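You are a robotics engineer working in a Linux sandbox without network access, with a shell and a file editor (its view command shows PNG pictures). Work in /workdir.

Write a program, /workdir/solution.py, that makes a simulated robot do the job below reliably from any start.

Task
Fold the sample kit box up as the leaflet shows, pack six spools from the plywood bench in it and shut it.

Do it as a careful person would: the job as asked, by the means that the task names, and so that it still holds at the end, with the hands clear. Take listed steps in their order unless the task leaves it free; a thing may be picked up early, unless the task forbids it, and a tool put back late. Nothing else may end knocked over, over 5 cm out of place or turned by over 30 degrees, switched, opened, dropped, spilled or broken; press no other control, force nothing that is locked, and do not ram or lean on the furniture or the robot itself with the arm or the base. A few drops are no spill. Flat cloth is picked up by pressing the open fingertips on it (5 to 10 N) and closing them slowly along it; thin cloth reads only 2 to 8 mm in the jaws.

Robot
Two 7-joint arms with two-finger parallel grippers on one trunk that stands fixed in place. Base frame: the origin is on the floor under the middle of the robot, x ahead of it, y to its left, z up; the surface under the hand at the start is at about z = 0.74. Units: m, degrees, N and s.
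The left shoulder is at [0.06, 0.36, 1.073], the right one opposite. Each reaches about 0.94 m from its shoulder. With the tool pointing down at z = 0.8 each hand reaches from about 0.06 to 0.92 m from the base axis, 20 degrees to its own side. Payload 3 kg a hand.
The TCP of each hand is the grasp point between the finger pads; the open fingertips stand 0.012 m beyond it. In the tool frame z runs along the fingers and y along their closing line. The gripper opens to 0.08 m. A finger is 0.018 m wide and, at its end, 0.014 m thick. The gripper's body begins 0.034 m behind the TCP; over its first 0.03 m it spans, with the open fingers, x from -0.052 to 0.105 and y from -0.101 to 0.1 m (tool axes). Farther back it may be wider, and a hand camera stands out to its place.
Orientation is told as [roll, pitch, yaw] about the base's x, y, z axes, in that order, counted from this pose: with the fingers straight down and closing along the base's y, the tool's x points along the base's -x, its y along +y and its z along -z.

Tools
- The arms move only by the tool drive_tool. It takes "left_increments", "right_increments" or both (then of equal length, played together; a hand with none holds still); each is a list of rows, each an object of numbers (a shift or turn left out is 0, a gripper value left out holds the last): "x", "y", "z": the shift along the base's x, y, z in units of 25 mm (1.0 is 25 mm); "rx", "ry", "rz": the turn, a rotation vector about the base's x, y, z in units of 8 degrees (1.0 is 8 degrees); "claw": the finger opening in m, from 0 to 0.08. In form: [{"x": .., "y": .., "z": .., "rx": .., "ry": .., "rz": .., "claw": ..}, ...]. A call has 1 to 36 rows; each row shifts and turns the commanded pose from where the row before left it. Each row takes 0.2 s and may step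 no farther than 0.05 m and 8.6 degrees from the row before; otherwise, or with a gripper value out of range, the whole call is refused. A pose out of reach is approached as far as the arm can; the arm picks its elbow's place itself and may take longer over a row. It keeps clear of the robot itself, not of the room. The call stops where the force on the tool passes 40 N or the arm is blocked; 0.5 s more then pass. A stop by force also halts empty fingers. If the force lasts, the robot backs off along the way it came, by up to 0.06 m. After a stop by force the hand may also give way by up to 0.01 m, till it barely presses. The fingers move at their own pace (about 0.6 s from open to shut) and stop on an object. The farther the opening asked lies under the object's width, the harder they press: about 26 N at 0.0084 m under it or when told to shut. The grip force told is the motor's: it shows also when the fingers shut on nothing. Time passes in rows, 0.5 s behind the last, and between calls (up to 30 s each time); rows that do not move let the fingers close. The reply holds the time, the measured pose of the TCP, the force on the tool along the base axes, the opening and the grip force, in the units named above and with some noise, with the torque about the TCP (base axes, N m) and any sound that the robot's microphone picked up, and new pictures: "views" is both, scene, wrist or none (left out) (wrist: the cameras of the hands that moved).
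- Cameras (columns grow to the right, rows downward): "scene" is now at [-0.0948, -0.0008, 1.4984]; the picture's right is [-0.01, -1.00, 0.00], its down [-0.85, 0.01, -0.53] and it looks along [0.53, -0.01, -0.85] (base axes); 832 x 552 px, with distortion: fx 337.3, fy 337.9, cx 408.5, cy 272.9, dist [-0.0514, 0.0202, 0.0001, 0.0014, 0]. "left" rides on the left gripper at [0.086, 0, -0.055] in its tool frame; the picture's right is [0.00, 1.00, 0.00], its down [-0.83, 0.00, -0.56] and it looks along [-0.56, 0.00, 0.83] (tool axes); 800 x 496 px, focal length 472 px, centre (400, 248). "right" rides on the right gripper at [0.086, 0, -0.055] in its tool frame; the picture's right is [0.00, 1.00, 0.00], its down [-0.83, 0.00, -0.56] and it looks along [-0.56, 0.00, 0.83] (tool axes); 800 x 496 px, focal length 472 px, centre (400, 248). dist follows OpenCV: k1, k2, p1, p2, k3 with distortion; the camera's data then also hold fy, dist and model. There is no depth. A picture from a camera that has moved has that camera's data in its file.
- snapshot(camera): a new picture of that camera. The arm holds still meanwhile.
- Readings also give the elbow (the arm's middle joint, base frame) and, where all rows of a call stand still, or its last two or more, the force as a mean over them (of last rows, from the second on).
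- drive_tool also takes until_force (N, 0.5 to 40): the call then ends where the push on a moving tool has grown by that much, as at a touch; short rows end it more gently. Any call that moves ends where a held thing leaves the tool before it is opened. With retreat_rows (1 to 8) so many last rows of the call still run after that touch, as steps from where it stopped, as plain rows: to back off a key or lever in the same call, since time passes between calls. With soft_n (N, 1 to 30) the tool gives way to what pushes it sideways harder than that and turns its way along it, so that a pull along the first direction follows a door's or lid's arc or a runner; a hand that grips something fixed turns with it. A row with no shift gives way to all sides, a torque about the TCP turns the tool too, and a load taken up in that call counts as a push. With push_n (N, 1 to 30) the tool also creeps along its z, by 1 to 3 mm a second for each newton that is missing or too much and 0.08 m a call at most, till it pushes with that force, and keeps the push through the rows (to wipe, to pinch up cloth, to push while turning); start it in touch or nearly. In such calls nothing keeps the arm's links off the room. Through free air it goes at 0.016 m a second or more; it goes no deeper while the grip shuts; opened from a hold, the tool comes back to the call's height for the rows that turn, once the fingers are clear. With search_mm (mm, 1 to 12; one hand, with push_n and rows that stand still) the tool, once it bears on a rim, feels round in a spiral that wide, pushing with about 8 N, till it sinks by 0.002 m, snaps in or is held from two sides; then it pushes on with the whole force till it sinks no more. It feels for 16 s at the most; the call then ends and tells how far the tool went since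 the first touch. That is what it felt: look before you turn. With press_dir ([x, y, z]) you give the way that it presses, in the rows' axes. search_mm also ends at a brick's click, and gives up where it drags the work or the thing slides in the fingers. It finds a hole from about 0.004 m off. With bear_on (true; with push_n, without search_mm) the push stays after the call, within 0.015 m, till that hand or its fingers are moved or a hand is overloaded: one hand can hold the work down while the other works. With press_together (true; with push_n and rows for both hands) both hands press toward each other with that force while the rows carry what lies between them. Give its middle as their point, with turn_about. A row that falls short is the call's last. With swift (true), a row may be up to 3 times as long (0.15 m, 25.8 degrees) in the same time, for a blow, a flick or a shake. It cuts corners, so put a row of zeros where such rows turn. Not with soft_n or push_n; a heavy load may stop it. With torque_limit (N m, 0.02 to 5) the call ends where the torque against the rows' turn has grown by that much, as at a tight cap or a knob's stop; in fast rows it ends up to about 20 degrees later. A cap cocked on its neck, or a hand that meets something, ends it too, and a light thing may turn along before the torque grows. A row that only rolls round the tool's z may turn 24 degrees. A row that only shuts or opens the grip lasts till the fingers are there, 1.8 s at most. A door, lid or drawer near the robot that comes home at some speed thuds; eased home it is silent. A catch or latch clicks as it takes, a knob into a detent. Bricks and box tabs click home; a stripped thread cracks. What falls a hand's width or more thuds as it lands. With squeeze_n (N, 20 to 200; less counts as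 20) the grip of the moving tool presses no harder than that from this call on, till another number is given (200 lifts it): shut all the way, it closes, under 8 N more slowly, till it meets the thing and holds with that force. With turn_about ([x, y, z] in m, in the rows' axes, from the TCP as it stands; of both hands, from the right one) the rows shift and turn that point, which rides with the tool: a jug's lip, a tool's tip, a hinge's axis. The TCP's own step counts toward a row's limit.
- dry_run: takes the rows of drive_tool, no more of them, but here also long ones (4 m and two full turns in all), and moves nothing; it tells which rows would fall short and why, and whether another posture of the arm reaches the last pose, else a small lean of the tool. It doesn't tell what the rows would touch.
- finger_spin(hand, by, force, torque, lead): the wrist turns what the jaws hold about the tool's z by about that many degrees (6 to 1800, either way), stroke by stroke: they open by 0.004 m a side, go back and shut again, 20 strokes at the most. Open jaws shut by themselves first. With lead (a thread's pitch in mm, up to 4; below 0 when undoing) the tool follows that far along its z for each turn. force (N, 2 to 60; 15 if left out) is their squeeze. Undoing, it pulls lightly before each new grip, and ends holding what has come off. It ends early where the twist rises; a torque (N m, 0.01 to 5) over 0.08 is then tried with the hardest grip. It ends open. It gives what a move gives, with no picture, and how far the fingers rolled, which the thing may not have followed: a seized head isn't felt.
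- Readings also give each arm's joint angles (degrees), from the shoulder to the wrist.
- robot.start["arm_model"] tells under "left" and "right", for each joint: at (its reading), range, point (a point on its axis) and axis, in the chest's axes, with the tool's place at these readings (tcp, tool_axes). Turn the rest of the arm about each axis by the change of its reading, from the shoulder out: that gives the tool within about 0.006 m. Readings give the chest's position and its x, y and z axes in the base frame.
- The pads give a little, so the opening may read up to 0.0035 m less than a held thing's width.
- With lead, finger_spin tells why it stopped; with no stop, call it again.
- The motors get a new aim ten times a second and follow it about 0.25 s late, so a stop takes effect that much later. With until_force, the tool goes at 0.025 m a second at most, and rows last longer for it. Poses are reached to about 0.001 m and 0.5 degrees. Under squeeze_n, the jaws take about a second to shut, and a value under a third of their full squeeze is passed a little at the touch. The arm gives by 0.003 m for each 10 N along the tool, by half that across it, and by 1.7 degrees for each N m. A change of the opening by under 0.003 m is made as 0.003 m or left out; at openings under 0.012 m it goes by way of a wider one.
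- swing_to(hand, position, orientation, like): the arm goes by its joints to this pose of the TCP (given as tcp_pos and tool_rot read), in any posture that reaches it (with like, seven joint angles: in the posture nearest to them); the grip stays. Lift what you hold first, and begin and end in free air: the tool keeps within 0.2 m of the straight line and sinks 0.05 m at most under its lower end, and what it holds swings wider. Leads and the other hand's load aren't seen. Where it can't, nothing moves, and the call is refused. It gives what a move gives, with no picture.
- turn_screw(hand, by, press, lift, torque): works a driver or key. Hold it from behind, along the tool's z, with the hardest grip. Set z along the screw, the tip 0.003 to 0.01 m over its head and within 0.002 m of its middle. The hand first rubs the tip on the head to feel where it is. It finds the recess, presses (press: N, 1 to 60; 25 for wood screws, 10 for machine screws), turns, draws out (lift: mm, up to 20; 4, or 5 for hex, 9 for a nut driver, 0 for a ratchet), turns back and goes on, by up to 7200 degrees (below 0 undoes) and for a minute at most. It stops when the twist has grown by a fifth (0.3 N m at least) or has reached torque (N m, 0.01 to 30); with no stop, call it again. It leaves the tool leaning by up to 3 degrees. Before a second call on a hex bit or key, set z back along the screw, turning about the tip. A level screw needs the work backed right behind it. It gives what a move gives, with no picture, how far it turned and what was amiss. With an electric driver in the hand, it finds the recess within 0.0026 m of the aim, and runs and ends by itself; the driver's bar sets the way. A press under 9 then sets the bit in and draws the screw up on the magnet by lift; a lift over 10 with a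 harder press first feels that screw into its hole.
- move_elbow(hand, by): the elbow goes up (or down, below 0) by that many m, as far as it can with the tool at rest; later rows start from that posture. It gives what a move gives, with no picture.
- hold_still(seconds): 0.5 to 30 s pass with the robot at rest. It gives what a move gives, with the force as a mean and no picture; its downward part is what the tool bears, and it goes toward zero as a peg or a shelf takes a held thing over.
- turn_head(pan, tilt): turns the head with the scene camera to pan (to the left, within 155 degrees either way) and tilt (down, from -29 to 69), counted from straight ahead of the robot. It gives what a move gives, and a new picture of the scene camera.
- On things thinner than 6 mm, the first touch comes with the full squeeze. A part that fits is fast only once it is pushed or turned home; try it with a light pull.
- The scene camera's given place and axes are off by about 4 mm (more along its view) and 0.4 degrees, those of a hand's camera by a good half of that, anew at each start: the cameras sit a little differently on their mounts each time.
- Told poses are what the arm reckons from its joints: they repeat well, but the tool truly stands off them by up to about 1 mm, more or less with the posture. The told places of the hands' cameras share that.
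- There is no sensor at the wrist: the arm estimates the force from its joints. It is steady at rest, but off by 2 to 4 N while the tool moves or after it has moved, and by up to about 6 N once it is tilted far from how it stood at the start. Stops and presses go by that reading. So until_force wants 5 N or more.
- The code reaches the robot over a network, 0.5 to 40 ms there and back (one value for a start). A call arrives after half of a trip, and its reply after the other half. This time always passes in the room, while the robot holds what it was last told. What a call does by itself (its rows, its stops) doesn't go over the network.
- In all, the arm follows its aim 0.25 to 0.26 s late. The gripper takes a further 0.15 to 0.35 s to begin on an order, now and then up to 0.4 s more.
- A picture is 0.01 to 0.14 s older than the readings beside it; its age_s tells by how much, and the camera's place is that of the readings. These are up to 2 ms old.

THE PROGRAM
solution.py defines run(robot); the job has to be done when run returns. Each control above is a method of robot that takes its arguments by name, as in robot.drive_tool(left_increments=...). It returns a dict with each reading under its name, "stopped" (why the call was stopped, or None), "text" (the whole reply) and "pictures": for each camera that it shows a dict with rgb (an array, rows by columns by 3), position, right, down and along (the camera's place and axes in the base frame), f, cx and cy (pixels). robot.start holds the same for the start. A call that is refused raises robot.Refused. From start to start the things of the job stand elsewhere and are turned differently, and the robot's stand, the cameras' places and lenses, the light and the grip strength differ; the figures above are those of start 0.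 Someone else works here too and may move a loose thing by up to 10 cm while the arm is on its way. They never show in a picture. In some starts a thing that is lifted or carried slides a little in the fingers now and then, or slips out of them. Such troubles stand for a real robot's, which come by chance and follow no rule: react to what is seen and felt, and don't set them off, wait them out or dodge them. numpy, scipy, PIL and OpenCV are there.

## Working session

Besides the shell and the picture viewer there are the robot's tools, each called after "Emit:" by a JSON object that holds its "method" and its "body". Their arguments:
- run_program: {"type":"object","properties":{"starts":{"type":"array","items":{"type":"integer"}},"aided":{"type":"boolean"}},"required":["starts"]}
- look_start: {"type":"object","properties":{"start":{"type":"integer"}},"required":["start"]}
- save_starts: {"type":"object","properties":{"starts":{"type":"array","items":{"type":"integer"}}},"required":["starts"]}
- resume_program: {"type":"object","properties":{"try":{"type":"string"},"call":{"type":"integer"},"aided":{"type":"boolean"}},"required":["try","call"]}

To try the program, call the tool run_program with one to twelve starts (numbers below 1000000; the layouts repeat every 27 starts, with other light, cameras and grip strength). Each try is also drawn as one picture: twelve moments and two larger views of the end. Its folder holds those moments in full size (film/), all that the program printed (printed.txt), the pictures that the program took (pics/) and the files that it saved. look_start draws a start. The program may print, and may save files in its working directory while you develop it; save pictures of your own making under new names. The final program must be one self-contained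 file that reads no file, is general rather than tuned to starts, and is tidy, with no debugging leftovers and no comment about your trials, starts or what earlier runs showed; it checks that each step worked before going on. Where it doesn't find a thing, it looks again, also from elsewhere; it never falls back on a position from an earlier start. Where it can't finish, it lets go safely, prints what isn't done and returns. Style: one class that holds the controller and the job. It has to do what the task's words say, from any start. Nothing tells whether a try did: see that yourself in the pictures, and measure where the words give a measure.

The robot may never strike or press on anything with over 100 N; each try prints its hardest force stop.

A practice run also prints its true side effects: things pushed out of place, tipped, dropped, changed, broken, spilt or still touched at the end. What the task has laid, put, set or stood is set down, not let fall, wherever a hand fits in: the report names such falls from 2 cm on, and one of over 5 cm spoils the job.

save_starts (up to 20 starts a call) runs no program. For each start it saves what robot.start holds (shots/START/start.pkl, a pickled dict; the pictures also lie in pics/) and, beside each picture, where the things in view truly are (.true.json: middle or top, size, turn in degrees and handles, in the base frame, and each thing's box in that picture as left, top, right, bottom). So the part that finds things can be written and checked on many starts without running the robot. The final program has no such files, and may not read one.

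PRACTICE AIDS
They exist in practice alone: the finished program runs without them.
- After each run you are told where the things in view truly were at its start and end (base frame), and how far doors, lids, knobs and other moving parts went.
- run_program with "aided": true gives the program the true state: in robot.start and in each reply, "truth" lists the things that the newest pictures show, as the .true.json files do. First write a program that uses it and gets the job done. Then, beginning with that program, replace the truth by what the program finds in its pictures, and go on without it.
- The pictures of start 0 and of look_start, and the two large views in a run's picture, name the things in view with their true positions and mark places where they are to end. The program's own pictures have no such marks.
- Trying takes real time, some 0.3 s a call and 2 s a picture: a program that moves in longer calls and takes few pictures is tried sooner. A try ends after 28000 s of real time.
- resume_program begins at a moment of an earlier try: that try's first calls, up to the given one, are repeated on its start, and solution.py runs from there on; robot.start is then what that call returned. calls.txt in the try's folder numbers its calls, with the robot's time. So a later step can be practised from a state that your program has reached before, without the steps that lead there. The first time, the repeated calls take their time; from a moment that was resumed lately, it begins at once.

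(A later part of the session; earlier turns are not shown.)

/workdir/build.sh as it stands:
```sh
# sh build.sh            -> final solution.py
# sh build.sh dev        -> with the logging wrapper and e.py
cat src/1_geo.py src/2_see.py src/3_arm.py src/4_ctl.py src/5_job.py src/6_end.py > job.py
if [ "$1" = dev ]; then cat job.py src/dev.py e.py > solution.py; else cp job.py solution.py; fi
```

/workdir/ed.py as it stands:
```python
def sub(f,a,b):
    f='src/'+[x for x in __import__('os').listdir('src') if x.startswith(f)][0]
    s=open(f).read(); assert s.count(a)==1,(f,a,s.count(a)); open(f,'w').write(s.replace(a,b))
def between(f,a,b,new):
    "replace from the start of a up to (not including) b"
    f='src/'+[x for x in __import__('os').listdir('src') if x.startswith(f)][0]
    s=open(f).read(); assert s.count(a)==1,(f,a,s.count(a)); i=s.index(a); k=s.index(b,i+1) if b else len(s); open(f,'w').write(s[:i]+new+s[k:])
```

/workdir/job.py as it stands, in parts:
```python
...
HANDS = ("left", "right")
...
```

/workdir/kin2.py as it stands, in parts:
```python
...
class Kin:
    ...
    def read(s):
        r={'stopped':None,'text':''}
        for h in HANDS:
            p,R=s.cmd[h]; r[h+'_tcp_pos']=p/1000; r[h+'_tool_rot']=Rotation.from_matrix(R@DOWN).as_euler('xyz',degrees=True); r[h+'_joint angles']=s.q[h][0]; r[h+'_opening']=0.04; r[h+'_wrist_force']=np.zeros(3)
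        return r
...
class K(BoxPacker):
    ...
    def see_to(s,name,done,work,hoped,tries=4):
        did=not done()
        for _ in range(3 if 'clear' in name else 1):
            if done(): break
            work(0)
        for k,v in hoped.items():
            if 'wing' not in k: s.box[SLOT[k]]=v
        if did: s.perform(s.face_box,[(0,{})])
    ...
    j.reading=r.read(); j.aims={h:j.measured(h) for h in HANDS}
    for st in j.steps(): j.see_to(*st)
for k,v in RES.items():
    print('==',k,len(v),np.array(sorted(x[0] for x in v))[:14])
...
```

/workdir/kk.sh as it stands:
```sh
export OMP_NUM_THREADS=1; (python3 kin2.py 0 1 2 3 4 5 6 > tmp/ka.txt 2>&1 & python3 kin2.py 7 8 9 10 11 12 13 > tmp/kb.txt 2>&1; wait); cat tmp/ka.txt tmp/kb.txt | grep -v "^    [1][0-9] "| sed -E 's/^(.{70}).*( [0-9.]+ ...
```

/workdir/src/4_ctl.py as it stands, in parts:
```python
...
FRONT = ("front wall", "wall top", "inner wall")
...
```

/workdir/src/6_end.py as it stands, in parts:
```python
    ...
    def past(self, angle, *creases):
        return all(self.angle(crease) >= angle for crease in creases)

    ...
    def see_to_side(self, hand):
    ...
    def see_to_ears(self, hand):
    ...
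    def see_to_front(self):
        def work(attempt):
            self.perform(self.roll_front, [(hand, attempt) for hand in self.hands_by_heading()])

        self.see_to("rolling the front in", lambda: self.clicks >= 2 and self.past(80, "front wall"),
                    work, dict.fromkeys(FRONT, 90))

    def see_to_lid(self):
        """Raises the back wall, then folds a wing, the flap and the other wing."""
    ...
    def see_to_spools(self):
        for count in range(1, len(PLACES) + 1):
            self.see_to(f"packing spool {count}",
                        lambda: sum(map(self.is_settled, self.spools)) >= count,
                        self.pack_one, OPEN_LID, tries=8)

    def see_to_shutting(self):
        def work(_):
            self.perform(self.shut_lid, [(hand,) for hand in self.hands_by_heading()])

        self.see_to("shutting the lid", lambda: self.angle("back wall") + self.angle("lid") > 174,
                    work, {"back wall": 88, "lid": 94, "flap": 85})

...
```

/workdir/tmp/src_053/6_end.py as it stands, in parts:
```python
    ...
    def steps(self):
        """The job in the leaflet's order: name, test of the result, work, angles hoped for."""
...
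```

```bash
cd /workdir && cat > tmp/e3.py <<'E'
from ed import *
sub('6','''        self.see_to("rolling the front in", lambda: self.clicks >= 2 and self.past(80, "front wall"),
                    work, dict.fromkeys(FRONT, 90))
''','''        self.see_to("rolling the front in", lambda: self.clicks >= 2 and self.past(80, FRONT[0]),
                    work, dict.fromkeys(FRONT, 90))
''')
s=open('kin2.py').read()
s=s.replace("    for st in j.steps(): j.see_to(*st)\n","""    for h in HANDS: j.see_to_side(h)
    for h in HANDS: j.see_to_ears(h)
    j.see_to_front(); j.see_to_lid(); j.see_to_spools(); j.see_to_shutting()
""")
open('kin2.py','w').write(s)
E
PYTHONPATH=.:$PYTHONPATH python3 tmp/e3.py && sh build.sh dev && nproc && time sh kk.sh
```

```text
2
== fold_side 14 [15. 15. 15. 15. 15. 15. 
== face_box 112 [25. 25. 25. 25. 25. 25. 
== fold_ears 14 [17. 21. 25. 25. 25. 25. 
== roll_front 7 [18. 18. 18. 18. 18. 18. 
== raise_back 7 [25. 25. 25. 25. 25. 25. 
== fold_wing 14 [-12.   1.   5.  13.  21.
   -12 #5 r40,0,:-49 r30,0,:-27 r20,0,:-12 3.4s | l reach 30 @12% d81 | r leaf -12 @25% d178 | arms 53 @20% 9/5
     1 #2 r40,0,:-33 r30,0,:-10 r20,0,:1 3.6s | l q2 24 @29% d73 | r leaf 1 @24% d111 | arms 72 @58% 9/10
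     5 #6 r40,0,:-30 r30,0,:-5 r20,0,:5 3.7s | l reach 30 @10% d69 | r leaf 5 @23% d157 | arms 72 @57% 9/10
== fold_flap 7 [23. 25. 25. 25. 25. 25. 
== move_spool 42 [12. 15. 15. 18. 18. 20. 
== shut_lid 7 [13. 13. 13. 13. 13. 13. 
== fold_side 14 [15. 15. 15. 15. 15. 15. 
== face_box 112 [25. 25. 25. 25. 25. 25. 
== fold_ears 14 [12. 20. 25. 25. 25. 25. 
== roll_front 7 [18. 18. 18. 18. 18. 18. 
== raise_back 7 [25. 25. 25. 25. 25. 25. 
== fold_wing 14 [-9. 11. 13. 16. 17. 25. 
    -9 #13 l40,0,:-313 l30,0,:-23 l20,0,:-9 3.6s | l leaf -9 @25% d109 | r reach 30 @90% d61 | arms 72 @58% 10/9
== fold_flap 7 [16. 25. 25. 25. 25. 25. 
== move_spool 42 [15. 20. 20. 21. 21. 22. 
== shut_lid 7 [13. 13. 13. 13. 13. 13. 
real	4m31.413s
user	8m46.250s
sys	0m4.722s
```

Emit:
{"method": "run_program", "body": {"starts": [108,109,110,111,112,113,114,115,116,117,118,119], "aided": false}}

```text
start 108: the program ran to its end; ended at 800 s after 434 calls; force stops 1, the hardest at 40 N; side effects: none; picture: runs/061_start108/film.png
truly, at the start (base frame, m): sample kit box middle [0.395, -0.022, 0.741], turned -84.0 degrees; spool middle [0.489, 0.175, 0.752], turned -54.0 degrees; sample kit box inside top [0.397, -0.022, 0.743], turned -84.0 degrees; spool middle [0.514, -0.206, 0.752], turned 40.0 degrees; spool middle [0.347, -0.218, 0.752], turned -11.0 degrees; spool middle [0.319, 0.225, 0.752], turned -96.0 degrees; spool middle [0.241, 0.185, 0.752], turned -72.0 degrees; spool middle [0.353, -0.297, 0.752], turned 38.0 degrees; sample kit box right back ear middle [0.499, -0.128, 0.741], turned to 0.0 degrees (shut 90.0, open 0.0); sample kit box right side middle [0.407, -0.137, 0.741], turned to 0.0 degrees (shut 90.0, open 0.0); sample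 kit box right lid wing middle [0.589, -0.109, 0.741], turned to 0.0 degrees (shut 90.0, open 0.0); sample kit box right front ear middle [0.312, -0.147, 0.741], turned to -0.0 degrees (shut 90.0, open 0.0); sample kit box left lid wing middle [0.568, 0.102, 0.741], turned to 0.0 degrees (shut 90.0, open 0.0); sample kit box left back ear middle [0.476, 0.102, 0.741], turned to 0.0 degrees (shut 90.0, open 0.0); sample kit box back wall middle [0.488, -0.013, 0.741], turned to -0.0 degrees (shut 90.0, open 0.0); sample kit box lid middle [0.576, -0.004, 0.741], turned to 0.0 degrees (shut 90.0, open 0.0)
truly, at the end (base frame, m): sample kit box middle [0.396, -0.023, 0.741], turned -81.0 degrees; sample kit box inside top [0.398, -0.023, 0.743], turned -81.0 degrees; sample kit box right side middle [0.411, -0.116, 0.763], turned to 89.7 degrees (shut 90.0, open 0.0); sample kit box right lid wing middle [0.415, -0.109, 0.765], turned to 95.7 degrees (shut 90.0, open 0.0); sample kit box left back ear middle [0.453, 0.057, 0.763], turned to 89.3 degrees (shut 90.0, open 0.0); sample kit box left lid wing middle [0.387, 0.065, 0.765], turned to 93.6 degrees (shut 90.0, open 0.0); sample kit box left side middle [0.381, 0.07, 0.763], turned to 89.7 degrees (shut 90.0, open 0.0); sample kit box back wall middle [0.468, -0.012, 0.763], turned to 87.3 degrees (shut 90.0, open 0.0); sample kit box lid middle [0.403, -0.022, 0.781], turned to 95.4 degrees (shut 90.0, open 0.0); sample kit box wall top middle [0.328, -0.034, 0.784], turned to 92.0 degrees (shut 90.0, open 0.0); sample kit box inner wall middle [0.332, -0.033, 0.763], turned to 87.0 degrees (shut 90.0, open 0.0); sample kit box lid flap middle [0.337, -0.032, 0.761], turned to 84.1 degrees (shut 90.0, open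 0.0); sample kit box front wall middle [0.325, -0.034, 0.763], turned to 89.3 degrees (shut 90.0, open 0.0); box leaflet middle [0.786, -0.007, 0.873], turned -90.0 degrees
truly, parts that move: sample kit box right back ear turns from 90 (shut) to 0 (open) degrees: 0 at the start, -44.3 to 149.6 on the way, 89.3 at the end; sample kit box right side turns from 90 (shut) to 0 (open) degrees: 0 at the start, 0 to 150.4 on the way, 89.7 at the end; sample kit box right lid wing turns from 90 (shut) to 0 (open) degrees: 0 at the start, 0 to 163.7 on the way, 95.7 at the end; sample kit box right front ear turns from 90 (shut) to 0 (open) degrees: -0 at the start, -44.4 to 149.6 on the way, 89.5 at the end; sample kit box left lid wing turns from 90 (shut) to 0 (open) degrees: 0 at the start, 0 to 162.9 on the way, 93.6 at the end; sample kit box left back ear turns from 90 (shut) to 0 (open) degrees: 0 at the start, -33.4 to 150 on the way, 89.3 at the end; sample kit box back wall turns from 90 (shut) to 0 (open) degrees: -0 at the start, -1.8 to 90.6 on the way, 87.3 at the end; sample kit box lid turns from 90 (shut) to 0 (open) degrees: 0 at the start, -1.7 to 95.4 on the way, 95.4 at the end
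The box is folded, packed and shut.
end call 434 t799 cpu77

start 109: the program ran to its end; ended at 814 s after 461 calls; force stops 0; side effects: none; picture: runs/061_start109/film.png
truly, at the start (base frame, m): sample kit box middle [0.498, 0.046, 0.741], turned -83.0 degrees; spool middle [0.398, 0.243, 0.752], turned -67.0 degrees; sample kit box inside top [0.499, 0.047, 0.743], turned -83.0 degrees; spool middle [0.402, -0.183, 0.752], turned 2.0 degrees; spool middle [0.659, 0.255, 0.752], turned -61.0 degrees; spool middle [0.699, -0.166, 0.752], turned 63.0 degrees; spool middle [0.486, -0.29, 0.752], turned -14.0 degrees; spool middle [0.577, 0.323, 0.752], turned -65.0 degrees; sample kit box right back ear middle [0.603, -0.057, 0.741], turned to 0.0 degrees (shut 90.0, open 0.0); sample kit box right side middle [0.511, -0.069, 0.741], turned to 0.0 degrees (shut 90.0, open 0.0); sample kit box right lid wing middle [0.693, -0.037, 0.741], turned to 0.0 degrees (shut 90.0, open 0.0); sample kit box left side middle [0.484, 0.161, 0.741], turned to 0.0 degrees (shut 90.0, open 0.0); sample kit box right front ear middle [0.416, -0.08, 0.741], turned to -0.0 degrees (shut 90.0, open 0.0); sample kit box left back ear middle [0.576, 0.172, 0.741], turned to 0.0 degrees (shut 90.0, open 0.0); sample kit box left front ear middle [0.389, 0.15, 0.741], turned to -0.0 degrees (shut 90.0, open 0.0); sample kit box back wall middle [0.59, 0.057, 0.741], turned to -0.0 degrees (shut 90.0, open 0.0)
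truly, at the end (base frame, m): sample kit box middle [0.485, 0.053, 0.741], turned -86.0 degrees; sample kit box inside top [0.486, 0.053, 0.743], turned -86.0 degrees; sample kit box right side middle [0.492, -0.041, 0.763], turned to 89.7 degrees (shut 90.0, open 0.0); sample kit box left side middle [0.478, 0.146, 0.763], turned to 89.6 degrees (shut 90.0, open 0.0); sample kit box right lid wing middle [0.496, -0.036, 0.765], turned to 91.4 degrees (shut 90.0, open 0.0); sample kit box left lid wing middle [0.483, 0.141, 0.765], turned to 95.9 degrees (shut 90.0, open 0.0); sample kit box lid middle [0.492, 0.053, 0.781], turned to 95.3 degrees (shut 90.0, open 0.0); sample kit box wall top middle [0.416, 0.047, 0.785], turned to 89.7 degrees (shut 90.0, open 0.0); sample kit box back wall middle [0.557, 0.058, 0.763], turned to 87.2 degrees (shut 90.0, open 0.0); sample kit box inner wall middle [0.42, 0.048, 0.763], turned to 89.4 degrees (shut 90.0, open 0.0); sample kit box lid flap middle [0.425, 0.048, 0.761], turned to 84.2 degrees (shut 90.0, open 0.0); sample kit box front wall middle [0.413, 0.047, 0.763], turned to 89.3 degrees (shut 90.0, open 0.0)
truly, parts that move: sample kit box right back ear turns from 90 (shut) to 0 (open) degrees: 0 at the start, -12.3 to 150 on the way, 89.4 at the end; sample kit box right side turns from 90 (shut) to 0 (open) degrees: 0 at the start, 0 to 145.9 on the way, 89.7 at the end; sample kit box right lid wing turns from 90 (shut) to 0 (open) degrees: 0 at the start, 0 to 160.5 on the way, 91.4 at the end; sample kit box left side turns from 90 (shut) to 0 (open) degrees: 0 at the start, 0 to 149.1 on the way, 89.6 at the end; sample kit box right front ear turns from 90 (shut) to 0 (open) degrees: -0 at the start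, -27.7 to 149.8 on the way, 89.5 at the end; sample kit box left back ear turns from 90 (shut) to 0 (open) degrees: 0 at the start, -18.2 to 149.8 on the way, 89.3 at the end; sample kit box left front ear turns from 90 (shut) to 0 (open) degrees: -0 at the start, -38.9 to 149.6 on the way, 89.5 at the end; sample kit box back wall turns from 90 (shut) to 0 (open) degrees: -0 at the start, -0.8 to 90.7 on the way, 87.2 at the end
packing spool 2: the spool is not in the grip
The box is folded, packed and shut.
end call 461 t814 cpu84

start 110: the program ran to its end; ended at 805 s after 440 calls; force stops 0; side effects: none; picture: runs/061_start110/film.png
truly, at the start (base frame, m): sample kit box middle [0.486, -0.128, 0.741], turned -74.0 degrees; spool middle [0.405, 0.046, 0.752], turned -55.0 degrees; sample kit box inside top [0.488, -0.128, 0.743], turned -74.0 degrees; spool middle [0.599, -0.39, 0.752], turned 5.0 degrees; spool middle [0.465, -0.332, 0.752], turned 2.0 degrees; spool middle [0.395, -0.403, 0.752], turned -10.0 degrees; spool middle [0.484, 0.163, 0.752], turned -40.0 degrees; spool middle [0.57, 0.106, 0.752], turned -58.0 degrees; sample kit box left back ear middle [0.543, 0.008, 0.741], turned to 0.0 degrees (shut 90.0, open 0.0); sample kit box left side middle [0.454, -0.017, 0.741], turned to 0.0 degrees (shut 90.0, open 0.0); sample kit box left lid wing middle [0.633, 0.025, 0.741], turned to 0.0 degrees (shut 90.0, open 0.0); sample kit box left front ear middle [0.363, -0.044, 0.741], turned to -0.0 degrees (shut 90.0, open 0.0); sample kit box back wall middle [0.576, -0.102, 0.741], turned to -0.0 degrees (shut 90.0, open 0.0); sample kit box lid middle [0.66, -0.078, 0.741], turned to -0.0 degrees (shut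 90.0, open 0.0); sample kit box front wall middle [0.397, -0.155, 0.741], turned to -0.0 degrees (shut 90.0, open 0.0); sample kit box wall top middle [0.373, -0.161, 0.741], turned to -0.0 degrees (shut 90.0, open 0.0)
truly, at the end (base frame, m): sample kit box middle [0.485, -0.133, 0.741], turned -79.0 degrees; sample kit box inside top [0.487, -0.133, 0.743], turned -79.0 degrees; sample kit box right side middle [0.503, -0.226, 0.763], turned to 89.6 degrees (shut 90.0, open 0.0); sample kit box left side middle [0.468, -0.041, 0.763], turned to 89.6 degrees (shut 90.0, open 0.0); sample kit box left lid wing middle [0.474, -0.046, 0.766], turned to 97.9 degrees (shut 90.0, open 0.0); sample kit box right lid wing middle [0.507, -0.22, 0.765], turned to 90.8 degrees (shut 90.0, open 0.0); sample kit box wall top middle [0.418, -0.146, 0.785], turned to 86.3 degrees (shut 90.0, open 0.0); sample kit box lid middle [0.492, -0.132, 0.782], turned to 95.2 degrees (shut 90.0, open 0.0); sample kit box inner wall middle [0.422, -0.145, 0.764], turned to 92.8 degrees (shut 90.0, open 0.0); sample kit box front wall middle [0.415, -0.146, 0.763], turned to 89.3 degrees (shut 90.0, open 0.0); sample kit box back wall middle [0.557, -0.12, 0.763], turned to 87.2 degrees (shut 90.0, open 0.0); sample kit box lid flap middle [0.426, -0.144, 0.762], turned to 84.4 degrees (shut 90.0, open 0.0)
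truly, parts that move: sample kit box left back ear turns from 90 (shut) to 0 (open) degrees: 0 at the start, -12.8 to 149.4 on the way, 89.3 at the end; sample kit box left side turns from 90 (shut) to 0 (open) degrees: 0 at the start, 0 to 146.3 on the way, 89.6 at the end; sample kit box left lid wing turns from 90 (shut) to 0 (open) degrees: 0 at the start, 0 to 167.4 on the way, 97.9 at the end; sample kit box left front ear turns from 90 (shut) to 0 (open) degrees: -0 at the start, -27.9 to 150.4 on the way, 89.5 at the end; sample kit box back wall turns from 90 (shut) to 0 (open) degrees: -0 at the start, -0.4 to 90.6 on the way, 87.2 at the end; sample kit box lid turns from 90 (shut) to 0 (open) degrees: -0 at the start, -0.4 to 95.2 on the way, 95.2 at the end; sample kit box front wall turns from 90 (shut) to 0 (open) degrees: -0 at the start, -0 to 91 on the way, 89.3 at the end; sample kit box wall top turns from 90 (shut) to 0 (open) degrees: -0 at the start, -0 to 98.2 on the way, 86.3 at the end
rolling the front in: the pictures do not show the box as it should be
The box is folded, packed and shut.
end call 440 t805 cpu87

start 111: the program ran to its end; ended at 790 s after 455 calls; force stops 2, the hardest at 40 N; side effects: none; picture: runs/061_start111/film.png
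truly, at the start (base frame, m): sample kit box middle [0.493, 0.03, 0.741], turned -88.0 degrees; spool middle [0.438, 0.31, 0.752], turned -47.0 degrees; sample kit box inside top [0.495, 0.03, 0.743], turned -88.0 degrees; spool middle [0.433, -0.166, 0.752], turned 22.0 degrees; spool middle [0.597, -0.162, 0.752], turned 8.0 degrees; spool middle [0.33, 0.235, 0.752], turned -87.0 degrees; spool middle [0.337, -0.141, 0.752], turned -29.0 degrees; spool middle [0.519, 0.374, 0.752], turned -91.0 degrees; sample kit box right side middle [0.496, -0.086, 0.741], turned to 0.0 degrees (shut 90.0, open 0.0); sample kit box right back ear middle [0.589, -0.083, 0.741], turned to 0.0 degrees (shut 90.0, open 0.0); sample kit box right front ear middle [0.401, -0.088, 0.741], turned to -0.0 degrees (shut 90.0, open 0.0); sample kit box left back ear middle [0.583, 0.147, 0.741], turned to 0.0 degrees (shut 90.0, open 0.0); sample kit box back wall middle [0.587, 0.032, 0.741], turned to -0.0 degrees (shut 90.0, open 0.0); sample kit box right lid wing middle [0.68, -0.071, 0.741], turned to 0.0 degrees (shut 90.0, open 0.0); sample kit box front wall middle [0.4, 0.027, 0.741], turned to -0.0 degrees (shut 90.0, open 0.0); sample kit box left side middle [0.49, 0.145, 0.741], turned to 0.0 degrees (shut 90.0, open 0.0)
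truly, at the end (base frame, m): sample kit box middle [0.493, 0.04, 0.741], turned -93.0 degrees; sample kit box inside top [0.495, 0.04, 0.743], turned -93.0 degrees; sample kit box left side middle [0.499, 0.134, 0.763], turned to 89.6 degrees (shut 90.0, open 0.0); sample kit box right side middle [0.488, -0.054, 0.763], turned to 89.6 degrees (shut 90.0, open 0.0); sample kit box left lid wing middle [0.503, 0.127, 0.765], turned to 98.7 degrees (shut 90.0, open 0.0); sample kit box right lid wing middle [0.493, -0.048, 0.765], turned to 94.7 degrees (shut 90.0, open 0.0); sample kit box lid middle [0.5, 0.04, 0.782], turned to 95.2 degrees (shut 90.0, open 0.0); sample kit box wall top middle [0.425, 0.044, 0.785], turned to 87.4 degrees (shut 90.0, open 0.0); sample kit box inner wall middle [0.428, 0.044, 0.764], turned to 91.7 degrees (shut 90.0, open 0.0); sample kit box lid flap middle [0.433, 0.044, 0.761], turned to 84.3 degrees (shut 90.0, open 0.0); sample kit box front wall middle [0.421, 0.044, 0.763], turned to 89.3 degrees (shut 90.0, open 0.0); sample kit box back wall middle [0.566, 0.036, 0.763], turned to 87.3 degrees (shut 90.0, open 0.0)
truly, parts that move: sample kit box right side turns from 90 (shut) to 0 (open) degrees: 0 at the start, 0 to 146.4 on the way, 89.6 at the end; sample kit box right back ear turns from 90 (shut) to 0 (open) degrees: 0 at the start, -12.8 to 150.2 on the way, 89.3 at the end; sample kit box right front ear turns from 90 (shut) to 0 (open) degrees: -0 at the start, -27.9 to 150.1 on the way, 89.5 at the end; sample kit box left back ear turns from 90 (shut) to 0 (open) degrees: 0 at the start, -13.4 to 150.1 on the way, 89.3 at the end; sample kit box back wall turns from 90 (shut) to 0 (open) degrees: -0 at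 the start, -0.7 to 90.6 on the way, 87.3 at the end; sample kit box right lid wing turns from 90 (shut) to 0 (open) degrees: 0 at the start, 0 to 167.6 on the way, 94.7 at the end; sample kit box front wall turns from 90 (shut) to 0 (open) degrees: -0 at the start, -0 to 91 on the way, 89.3 at the end; sample kit box left side turns from 90 (shut) to 0 (open) degrees: 0 at the start, 0 to 146.9 on the way, 89.6 at the end
The box is folded, packed and shut.
end call 455 t790 cpu77

start 112: the program ran to its end; ended at 826 s after 455 calls; force stops 2, the hardest at 40 N; side effects: none; picture: runs/061_start112/film.png
truly, at the start (base frame, m): sample kit box middle [0.399, -0.04, 0.741], turned -86.0 degrees; spool middle [0.512, 0.244, 0.752], turned -30.0 degrees; sample kit box inside top [0.401, -0.04, 0.743], turned -86.0 degrees; spool middle [0.46, 0.159, 0.752], turned -42.0 degrees; spool middle [0.263, -0.266, 0.752], turned -1.0 degrees; spool middle [0.289, 0.189, 0.752], turned -67.0 degrees; spool middle [0.325, -0.345, 0.752], turned -8.0 degrees; spool middle [0.396, -0.277, 0.752], turned 7.0 degrees; sample kit box left back ear middle [0.484, 0.082, 0.741], turned to 0.0 degrees (shut 90.0, open 0.0); sample kit box left lid wing middle [0.576, 0.078, 0.741], turned to 0.0 degrees (shut 90.0, open 0.0); sample kit box left side middle [0.392, 0.076, 0.741], turned to 0.0 degrees (shut 90.0, open 0.0); sample kit box back wall middle [0.492, -0.034, 0.741], turned to -0.0 degrees (shut 90.0, open 0.0); sample kit box lid middle [0.58, -0.028, 0.741], turned to 0.0 degrees (shut 90.0, open 0.0); sample kit box right back ear middle [0.5, -0.149, 0.741], turned to 0.0 degrees (shut 90.0, open 0.0); sample kit box right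 side middle [0.407, -0.155, 0.741], turned to 0.0 degrees (shut 90.0, open 0.0); sample kit box right lid wing middle [0.59, -0.133, 0.741], turned to 0.0 degrees (shut 90.0, open 0.0)
truly, at the end (base frame, m): sample kit box middle [0.384, -0.037, 0.741], turned -88.0 degrees; sample kit box inside top [0.385, -0.037, 0.743], turned -88.0 degrees; sample kit box right side middle [0.387, -0.131, 0.763], turned to 89.6 degrees (shut 90.0, open 0.0); sample kit box right lid wing middle [0.392, -0.125, 0.765], turned to 93.8 degrees (shut 90.0, open 0.0); sample kit box left back ear middle [0.449, 0.035, 0.763], turned to 89.3 degrees (shut 90.0, open 0.0); sample kit box left lid wing middle [0.385, 0.051, 0.765], turned to 94.4 degrees (shut 90.0, open 0.0); sample kit box left side middle [0.38, 0.057, 0.763], turned to 89.6 degrees (shut 90.0, open 0.0); sample kit box right back ear middle [0.455, -0.104, 0.763], turned to 89.3 degrees (shut 90.0, open 0.0); sample kit box lid middle [0.391, -0.037, 0.781], turned to 95.3 degrees (shut 90.0, open 0.0); sample kit box back wall middle [0.456, -0.034, 0.763], turned to 87.2 degrees (shut 90.0, open 0.0); sample kit box wall top middle [0.315, -0.04, 0.785], turned to 88.7 degrees (shut 90.0, open 0.0); sample kit box lid flap middle [0.323, -0.04, 0.761], turned to 84.2 degrees (shut 90.0, open 0.0); sample kit box inner wall middle [0.319, -0.04, 0.764], turned to 90.3 degrees (shut 90.0, open 0.0); sample kit box front wall middle [0.312, -0.04, 0.763], turned to 89.3 degrees (shut 90.0, open 0.0); box leaflet middle [0.787, -0.043, 0.873], turned -90.0 degrees
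truly, parts that move: sample kit box left back ear turns from 90 (shut) to 0 (open) degrees: 0 at the start, -38.7 to 149.1 on the way, 89.3 at the end; sample kit box left lid wing turns from 90 (shut) to 0 (open) degrees: 0 at the start, 0 to 162.3 on the way, 94.4 at the end; sample kit box left side turns from 90 (shut) to 0 (open) degrees: 0 at the start, 0 to 149 on the way, 89.6 at the end; sample kit box back wall turns from 90 (shut) to 0 (open) degrees: -0 at the start, -3 to 90.6 on the way, 87.2 at the end; sample kit box lid turns from 90 (shut) to 0 (open) degrees: 0 at the start, -2.4 to 95.3 on the way, 95.3 at the end; sample kit box right back ear turns from 90 (shut) to 0 (open) degrees: 0 at the start, -33.4 to 149.7 on the way, 89.3 at the end; sample kit box right side turns from 90 (shut) to 0 (open) degrees: 0 at the start, 0 to 147.8 on the way, 89.6 at the end; sample kit box right lid wing turns from 90 (shut) to 0 (open) degrees: 0 at the start, 0 to 163.6 on the way, 93.8 at the end
While carrying a spool: stopped in row 4 (right hand): the held thing left the tool; the commanded pose is now the measured one
packing spool 6: the spool has slipped out of the grip
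The box is folded, packed and shut.
end call 455 t826 cpu83

start 113: the program ran to its end; ended at 804 s after 436 calls; force stops 1, the hardest at 40 N; side effects: none; picture: runs/061_start113/film.png
truly, at the start (base frame, m): sample kit box middle [0.418, 0.0, 0.741], turned -70.0 degrees; spool middle [0.502, -0.192, 0.752], turned 44.0 degrees; sample kit box inside top [0.42, 0.0, 0.743], turned -70.0 degrees; spool middle [0.331, -0.187, 0.752], turned 3.0 degrees; spool middle [0.509, 0.251, 0.752], turned -78.0 degrees; spool middle [0.419, 0.307, 0.752], turned -28.0 degrees; spool middle [0.409, -0.194, 0.752], turned 4.0 degrees; spool middle [0.349, 0.224, 0.752], turned -112.0 degrees; sample kit box right side middle [0.458, -0.109, 0.741], turned to 0.0 degrees (shut 90.0, open 0.0); sample kit box right back ear middle [0.545, -0.077, 0.741], turned to 0.0 degrees (shut 90.0, open 0.0); sample kit box right front ear middle [0.368, -0.141, 0.741], turned to -0.0 degrees (shut 90.0, open 0.0); sample kit box left lid wing middle [0.556, 0.162, 0.741], turned to 0.0 degrees (shut 90.0, open 0.0); sample kit box right lid wing middle [0.627, -0.037, 0.741], turned to 0.0 degrees (shut 90.0, open 0.0); sample kit box back wall middle [0.506, 0.031, 0.741], turned to -0.0 degrees (shut 90.0, open 0.0); sample kit box left back ear middle [0.466, 0.14, 0.741], turned to 0.0 degrees (shut 90.0, open 0.0); sample kit box front wall middle [0.331, -0.032, 0.741], turned to -0.0 degrees (shut 90.0, open 0.0)
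truly, at the end (base frame, m): sample kit box middle [0.408, 0.004, 0.741], turned -69.0 degrees; sample kit box inside top [0.41, 0.005, 0.743], turned -69.0 degrees; sample kit box left back ear middle [0.447, 0.094, 0.763], turned to 89.3 degrees (shut 90.0, open 0.0); sample kit box right side middle [0.443, -0.083, 0.763], turned to 89.7 degrees (shut 90.0, open 0.0); sample kit box right lid wing middle [0.446, -0.077, 0.765], turned to 91.4 degrees (shut 90.0, open 0.0); sample kit box left lid wing middle [0.381, 0.088, 0.765], turned to 95.3 degrees (shut 90.0, open 0.0); sample kit box left side middle [0.374, 0.092, 0.763], turned to 89.7 degrees (shut 90.0, open 0.0); sample kit box back wall middle [0.476, 0.031, 0.763], turned to 87.2 degrees (shut 90.0, open 0.0); sample kit box lid middle [0.415, 0.007, 0.781], turned to 95.5 degrees (shut 90.0, open 0.0); sample kit box wall top middle [0.345, -0.02, 0.784], turned to 91.7 degrees (shut 90.0, open 0.0); sample kit box inner wall middle [0.348, -0.019, 0.763], turned to 87.3 degrees (shut 90.0, open 0.0); sample kit box front wall middle [0.342, -0.022, 0.763], turned to 89.3 degrees (shut 90.0, open 0.0); sample kit box lid flap middle [0.352, -0.017, 0.761], turned to 84.0 degrees (shut 90.0, open 0.0)
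truly, parts that move: sample kit box right side turns from 90 (shut) to 0 (open) degrees: 0 at the start, 0 to 152.3 on the way, 89.7 at the end; sample kit box right back ear turns from 90 (shut) to 0 (open) degrees: 0 at the start, -51.4 to 148.8 on the way, 89.3 at the end; sample kit box right front ear turns from 90 (shut) to 0 (open) degrees: -0 at the start, -51.4 to 149.9 on the way, 89.5 at the end; sample kit box left lid wing turns from 90 (shut) to 0 (open) degrees: 0 at the start, 0 to 162.9 on the way, 95.3 at the end; sample kit box right lid wing turns from 90 (shut) to 0 (open) degrees: 0 at the start, 0 to 160.9 on the way, 91.4 at the end; sample kit box back wall turns from 90 (shut) to 0 (open) degrees: -0 at the start, -1 to 90.6 on the way, 87.2 at the end; sample kit box left back ear turns from 90 (shut) to 0 (open) degrees: 0 at the start, -14.6 to 149.9 on the way, 89.3 at the end; sample kit box front wall turns from 90 (shut) to 0 (open) degrees: -0 at the start, -0 to 90.9 on the way, 89.3 at the end
The box is folded, packed and shut.
end call 436 t804 cpu82

start 114: the program ran to its end; ended at 818 s after 445 calls; force stops 2, the hardest at 40 N; side effects: none; picture: runs/061_start114/film.png
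truly, at the start (base frame, m): sample kit box middle [0.375, 0.012, 0.741], turned -75.0 degrees; spool middle [0.268, 0.187, 0.752], turned -70.0 degrees; sample kit box inside top [0.376, 0.012, 0.743], turned -75.0 degrees; spool middle [0.361, 0.208, 0.752], turned -94.0 degrees; spool middle [0.519, -0.243, 0.752], turned 64.0 degrees; spool middle [0.441, -0.331, 0.752], turned 44.0 degrees; spool middle [0.443, 0.193, 0.752], turned -44.0 degrees; spool middle [0.265, -0.224, 0.752], turned -49.0 degrees; sample kit box left lid wing middle [0.525, 0.161, 0.741], turned to 0.0 degrees (shut 90.0, open 0.0); sample kit box lid flap middle [0.631, 0.08, 0.741], turned to 0.0 degrees (shut 90.0, open 0.0); sample kit box lid middle [0.55, 0.058, 0.741], turned to 0.0 degrees (shut 90.0, open 0.0); sample kit box left back ear middle [0.435, 0.147, 0.741], turned to 0.0 degrees (shut 90.0, open 0.0); box leaflet middle [0.789, -0.03, 0.873], turned -90.0 degrees; sample kit box right back ear middle [0.494, -0.076, 0.741], turned to 0.0 degrees (shut 90.0, open 0.0); sample kit box right lid wing middle [0.58, -0.043, 0.741], turned to 0.0 degrees (shut 90.0, open 0.0); sample kit box right side middle [0.405, -0.1, 0.741], turned to 0.0 degrees (shut 90.0, open 0.0)
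truly, at the end (base frame, m): sample kit box middle [0.374, 0.019, 0.741], turned -78.0 degrees; sample kit box inside top [0.376, 0.019, 0.743], turned -78.0 degrees; sample kit box left back ear middle [0.427, 0.101, 0.763], turned to 89.4 degrees (shut 90.0, open 0.0); sample kit box right side middle [0.394, -0.073, 0.763], turned to 89.7 degrees (shut 90.0, open 0.0); sample kit box right lid wing middle [0.398, -0.067, 0.765], turned to 92.6 degrees (shut 90.0, open 0.0); sample kit box left lid wing middle [0.361, 0.107, 0.765], turned to 92.4 degrees (shut 90.0, open 0.0); sample kit box left side middle [0.355, 0.111, 0.763], turned to 90.0 degrees (shut 90.0, open 0.0); sample kit box back wall middle [0.445, 0.034, 0.763], turned to 87.3 degrees (shut 90.0, open 0.0); sample kit box lid middle [0.381, 0.02, 0.781], turned to 95.5 degrees (shut 90.0, open 0.0); sample kit box wall top middle [0.307, 0.005, 0.784], turned to 91.9 degrees (shut 90.0, open 0.0); sample kit box inner wall middle [0.311, 0.005, 0.763], turned to 87.1 degrees (shut 90.0, open 0.0); sample kit box lid flap middle [0.315, 0.006, 0.761], turned to 84.0 degrees (shut 90.0, open 0.0); sample kit box front wall middle [0.304, 0.004, 0.763], turned to 89.3 degrees (shut 90.0, open 0.0); box leaflet middle [0.789, -0.03, 0.873], turned -90.0 degrees
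truly, parts that move: sample kit box left lid wing turns from 90 (shut) to 0 (open) degrees: 0 at the start, 0 to 164.2 on the way, 92.4 at the end; sample kit box lid flap turns from 90 (shut) to 0 (open) degrees: 0 at the start, 0 to 114 on the way, 84 at the end; sample kit box lid turns from 90 (shut) to 0 (open) degrees: 0 at the start, -0.3 to 95.5 on the way, 95.5 at the end; sample kit box left back ear turns from 90 (shut) to 0 (open) degrees: 0 at the start, -32.3 to 150 on the way, 89.4 at the end; sample kit box right back ear turns from 90 (shut) to 0 (open) degrees: 0 at the start, -39.2 to 149.9 on the way, 89.3 at the end; sample kit box right lid wing turns from 90 (shut) to 0 (open) degrees: 0 at the start, 0 to 159.7 on the way, 92.6 at the end; sample kit box right side turns from 90 (shut) to 0 (open) degrees: 0 at the start, 0 to 149.1 on the way, 89.7 at the end; sample kit box left side turns from 90 (shut) to 0 (open) degrees: 0 at the start, 0 to 147.6 on the way, 90 at the end
While carrying a spool: stopped in row 4 (left hand): the held thing left the tool; the commanded pose is now the measured one
packing spool 4: the spool has slipped out of the grip
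The box is folded, packed and shut.
end call 445 t818 cpu79

start 115: the program ran to its end; ended at 844 s after 449 calls; force stops 1, the hardest at 40 N; side effects: none; picture: runs/061_start115/film.png
truly, at the start (base frame, m): sample kit box middle [0.576, 0.013, 0.741], turned -85.0 degrees; spool middle [0.598, -0.302, 0.752], turned 30.0 degrees; sample kit box inside top [0.578, 0.013, 0.743], turned -85.0 degrees; spool middle [0.505, -0.229, 0.752], turned -19.0 degrees; spool middle [0.631, -0.2, 0.752], turned 38.0 degrees; spool middle [0.501, 0.255, 0.752], turned -96.0 degrees; spool middle [0.667, 0.229, 0.752], turned -35.0 degrees; spool middle [0.643, 0.309, 0.752], turned -46.0 degrees; sample kit box left side middle [0.566, 0.128, 0.741], turned to 0.0 degrees (shut 90.0, open 0.0); sample kit box left back ear middle [0.659, 0.135, 0.741], turned to 0.0 degrees (shut 90.0, open 0.0); sample kit box left front ear middle [0.471, 0.12, 0.741], turned to -0.0 degrees (shut 90.0, open 0.0); sample kit box right side middle [0.585, -0.103, 0.741], turned to 0.0 degrees (shut 90.0, open 0.0); sample kit box right front ear middle [0.49, -0.11, 0.741], turned to -0.0 degrees (shut 90.0, open 0.0); sample kit box left lid wing middle [0.751, 0.133, 0.741], turned to 0.0 degrees (shut 90.0, open 0.0); sample kit box right back ear middle [0.678, -0.095, 0.741], turned to 0.0 degrees (shut 90.0, open 0.0); sample kit box back wall middle [0.669, 0.02, 0.741], turned to -0.0 degrees (shut 90.0, open 0.0)
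truly, at the end (base frame, m): sample kit box middle [0.584, 0.019, 0.741], turned -88.0 degrees; sample kit box left side middle [0.581, 0.113, 0.763], turned to 89.6 degrees (shut 90.0, open 0.0); sample kit box right side middle [0.587, -0.076, 0.763], turned to 89.6 degrees (shut 90.0, open 0.0); sample kit box left lid wing middle [0.586, 0.108, 0.766], turned to 91.1 degrees (shut 90.0, open 0.0); sample kit box right lid wing middle [0.591, -0.07, 0.766], turned to 92.8 degrees (shut 90.0, open 0.0); sample kit box lid middle [0.591, 0.019, 0.782], turned to 94.9 degrees (shut 90.0, open 0.0); sample kit box wall top middle [0.516, 0.017, 0.785], turned to 83.8 degrees (shut 90.0, open 0.0); sample kit box inner wall middle [0.519, 0.017, 0.764], turned to 95.2 degrees (shut 90.0, open 0.0); sample kit box lid flap middle [0.524, 0.017, 0.762], turned to 84.7 degrees (shut 90.0, open 0.0); sample kit box back wall middle [0.657, 0.021, 0.763], turned to 87.4 degrees (shut 90.0, open 0.0); sample kit box front wall middle [0.512, 0.017, 0.763], turned to 89.3 degrees (shut 90.0, open 0.0)
truly, parts that move: sample kit box left side turns from 90 (shut) to 0 (open) degrees: 0 at the start, 0 to 145.5 on the way, 89.6 at the end; sample kit box left back ear turns from 90 (shut) to 0 (open) degrees: 0 at the start, -11.6 to 150 on the way, 89.3 at the end; sample kit box left front ear turns from 90 (shut) to 0 (open) degrees: -0 at the start, -26.6 to 149.7 on the way, 89.5 at the end; sample kit box right side turns from 90 (shut) to 0 (open) degrees: 0 at the start, 0 to 146.5 on the way, 89.6 at the end; sample kit box right front ear turns from 90 (shut) to 0 (open) degrees: -0 at the start, -27.9 to 150 on the way, 89.5 at the end; sample kit box left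 lid wing turns from 90 (shut) to 0 (open) degrees: 0 at the start, 0 to 156.7 on the way, 91.1 at the end; sample kit box right back ear turns from 90 (shut) to 0 (open) degrees: 0 at the start, -12.8 to 149.5 on the way, 89.3 at the end; sample kit box back wall turns from 90 (shut) to 0 (open) degrees: -0 at the start, -0.8 to 90.6 on the way, 87.4 at the end
While carrying a spool: stopped in row 11 (left hand): the held thing left the tool; the commanded pose is now the measured one
packing spool 5: the spool has slipped out of the grip
packing spool 6: the spool is not in the grip
While carrying a spool: stopped in row 4 (right hand): the held thing left the tool; the commanded pose is now the measured one
packing spool 6: the spool has slipped out of the grip
The box is folded, packed and shut.
end call 449 t844 cpu97

start 116: the program ran to its end; ended at 790 s after 432 calls; force stops 0; side effects: none; picture: runs/061_start116/film.png
truly, at the start (base frame, m): sample kit box middle [0.466, -0.116, 0.741], turned -97.0 degrees; spool middle [0.432, -0.277, 0.752], turned 12.0 degrees; sample kit box inside top [0.467, -0.117, 0.743], turned -97.0 degrees; spool middle [0.558, 0.121, 0.752], turned -32.0 degrees; spool middle [0.525, -0.395, 0.752], turned 46.0 degrees; spool middle [0.611, 0.196, 0.752], turned -104.0 degrees; spool middle [0.516, -0.3, 0.752], turned 41.0 degrees; spool middle [0.332, 0.14, 0.752], turned -60.0 degrees; sample kit box left side middle [0.48, -0.002, 0.741], turned to 0.0 degrees (shut 90.0, open 0.0); sample kit box right side middle [0.451, -0.231, 0.741], turned to 0.0 degrees (shut 90.0, open 0.0); sample kit box right back ear middle [0.543, -0.243, 0.741], turned to 0.0 degrees (shut 90.0, open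 0.0); sample kit box left front ear middle [0.386, 0.01, 0.741], turned to -0.0 degrees (shut 90.0, open 0.0); sample kit box left back ear middle [0.572, -0.014, 0.741], turned to 0.0 degrees (shut 90.0, open 0.0); sample kit box right front ear middle [0.356, -0.219, 0.741], turned to -0.0 degrees (shut 90.0, open 0.0); sample kit box right lid wing middle [0.634, -0.245, 0.741], turned to 0.0 degrees (shut 90.0, open 0.0); sample kit box front wall middle [0.373, -0.104, 0.741], turned to -0.0 degrees (shut 90.0, open 0.0)
truly, at the end (base frame, m): sample kit box middle [0.455, -0.121, 0.741], turned -96.0 degrees; sample kit box inside top [0.456, -0.121, 0.743], turned -96.0 degrees; sample kit box left side middle [0.465, -0.027, 0.763], turned to 89.4 degrees (shut 90.0, open 0.0); sample kit box left lid wing middle [0.469, -0.033, 0.766], turned to 93.9 degrees (shut 90.0, open 0.0); sample kit box right side middle [0.444, -0.214, 0.763], turned to 89.4 degrees (shut 90.0, open 0.0); sample kit box right lid wing middle [0.449, -0.209, 0.766], turned to 92.4 degrees (shut 90.0, open 0.0); sample kit box lid middle [0.461, -0.121, 0.782], turned to 94.2 degrees (shut 90.0, open 0.0); sample kit box wall top middle [0.387, -0.113, 0.785], turned to 88.2 degrees (shut 90.0, open 0.0); sample kit box back wall middle [0.527, -0.128, 0.763], turned to 87.9 degrees (shut 90.0, open 0.0); sample kit box inner wall middle [0.39, -0.114, 0.764], turned to 90.8 degrees (shut 90.0, open 0.0); sample kit box lid flap middle [0.395, -0.114, 0.762], turned to 85.5 degrees (shut 90.0, open 0.0); sample kit box front wall middle [0.383, -0.113, 0.763], turned to 89.3 degrees (shut 90.0, open 0.0)
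truly, parts that move: sample kit box left side turns from 90 (shut) to 0 (open) degrees: 0 at the start, 0 to 146.5 on the way, 89.4 at the end; sample kit box right side turns from 90 (shut) to 0 (open) degrees: 0 at the start, 0 to 147 on the way, 89.4 at the end; sample kit box right back ear turns from 90 (shut) to 0 (open) degrees: 0 at the start, -13.7 to 149.7 on the way, 89.4 at the end; sample kit box left front ear turns from 90 (shut) to 0 (open) degrees: -0 at the start, -27.9 to 149.5 on the way, 89.5 at the end; sample kit box left back ear turns from 90 (shut) to 0 (open) degrees: 0 at the start, -12.9 to 150.6 on the way, 89.4 at the end; sample kit box right front ear turns from 90 (shut) to 0 (open) degrees: -0 at the start, -30 to 149.2 on the way, 89.5 at the end; sample kit box right lid wing turns from 90 (shut) to 0 (open) degrees: 0 at the start, 0 to 161.2 on the way, 92.4 at the end; sample kit box front wall turns from 90 (shut) to 0 (open) degrees: -0 at the start, -0 to 91 on the way, 89.3 at the end
The box is folded, packed and shut.
end call 432 t790 cpu81

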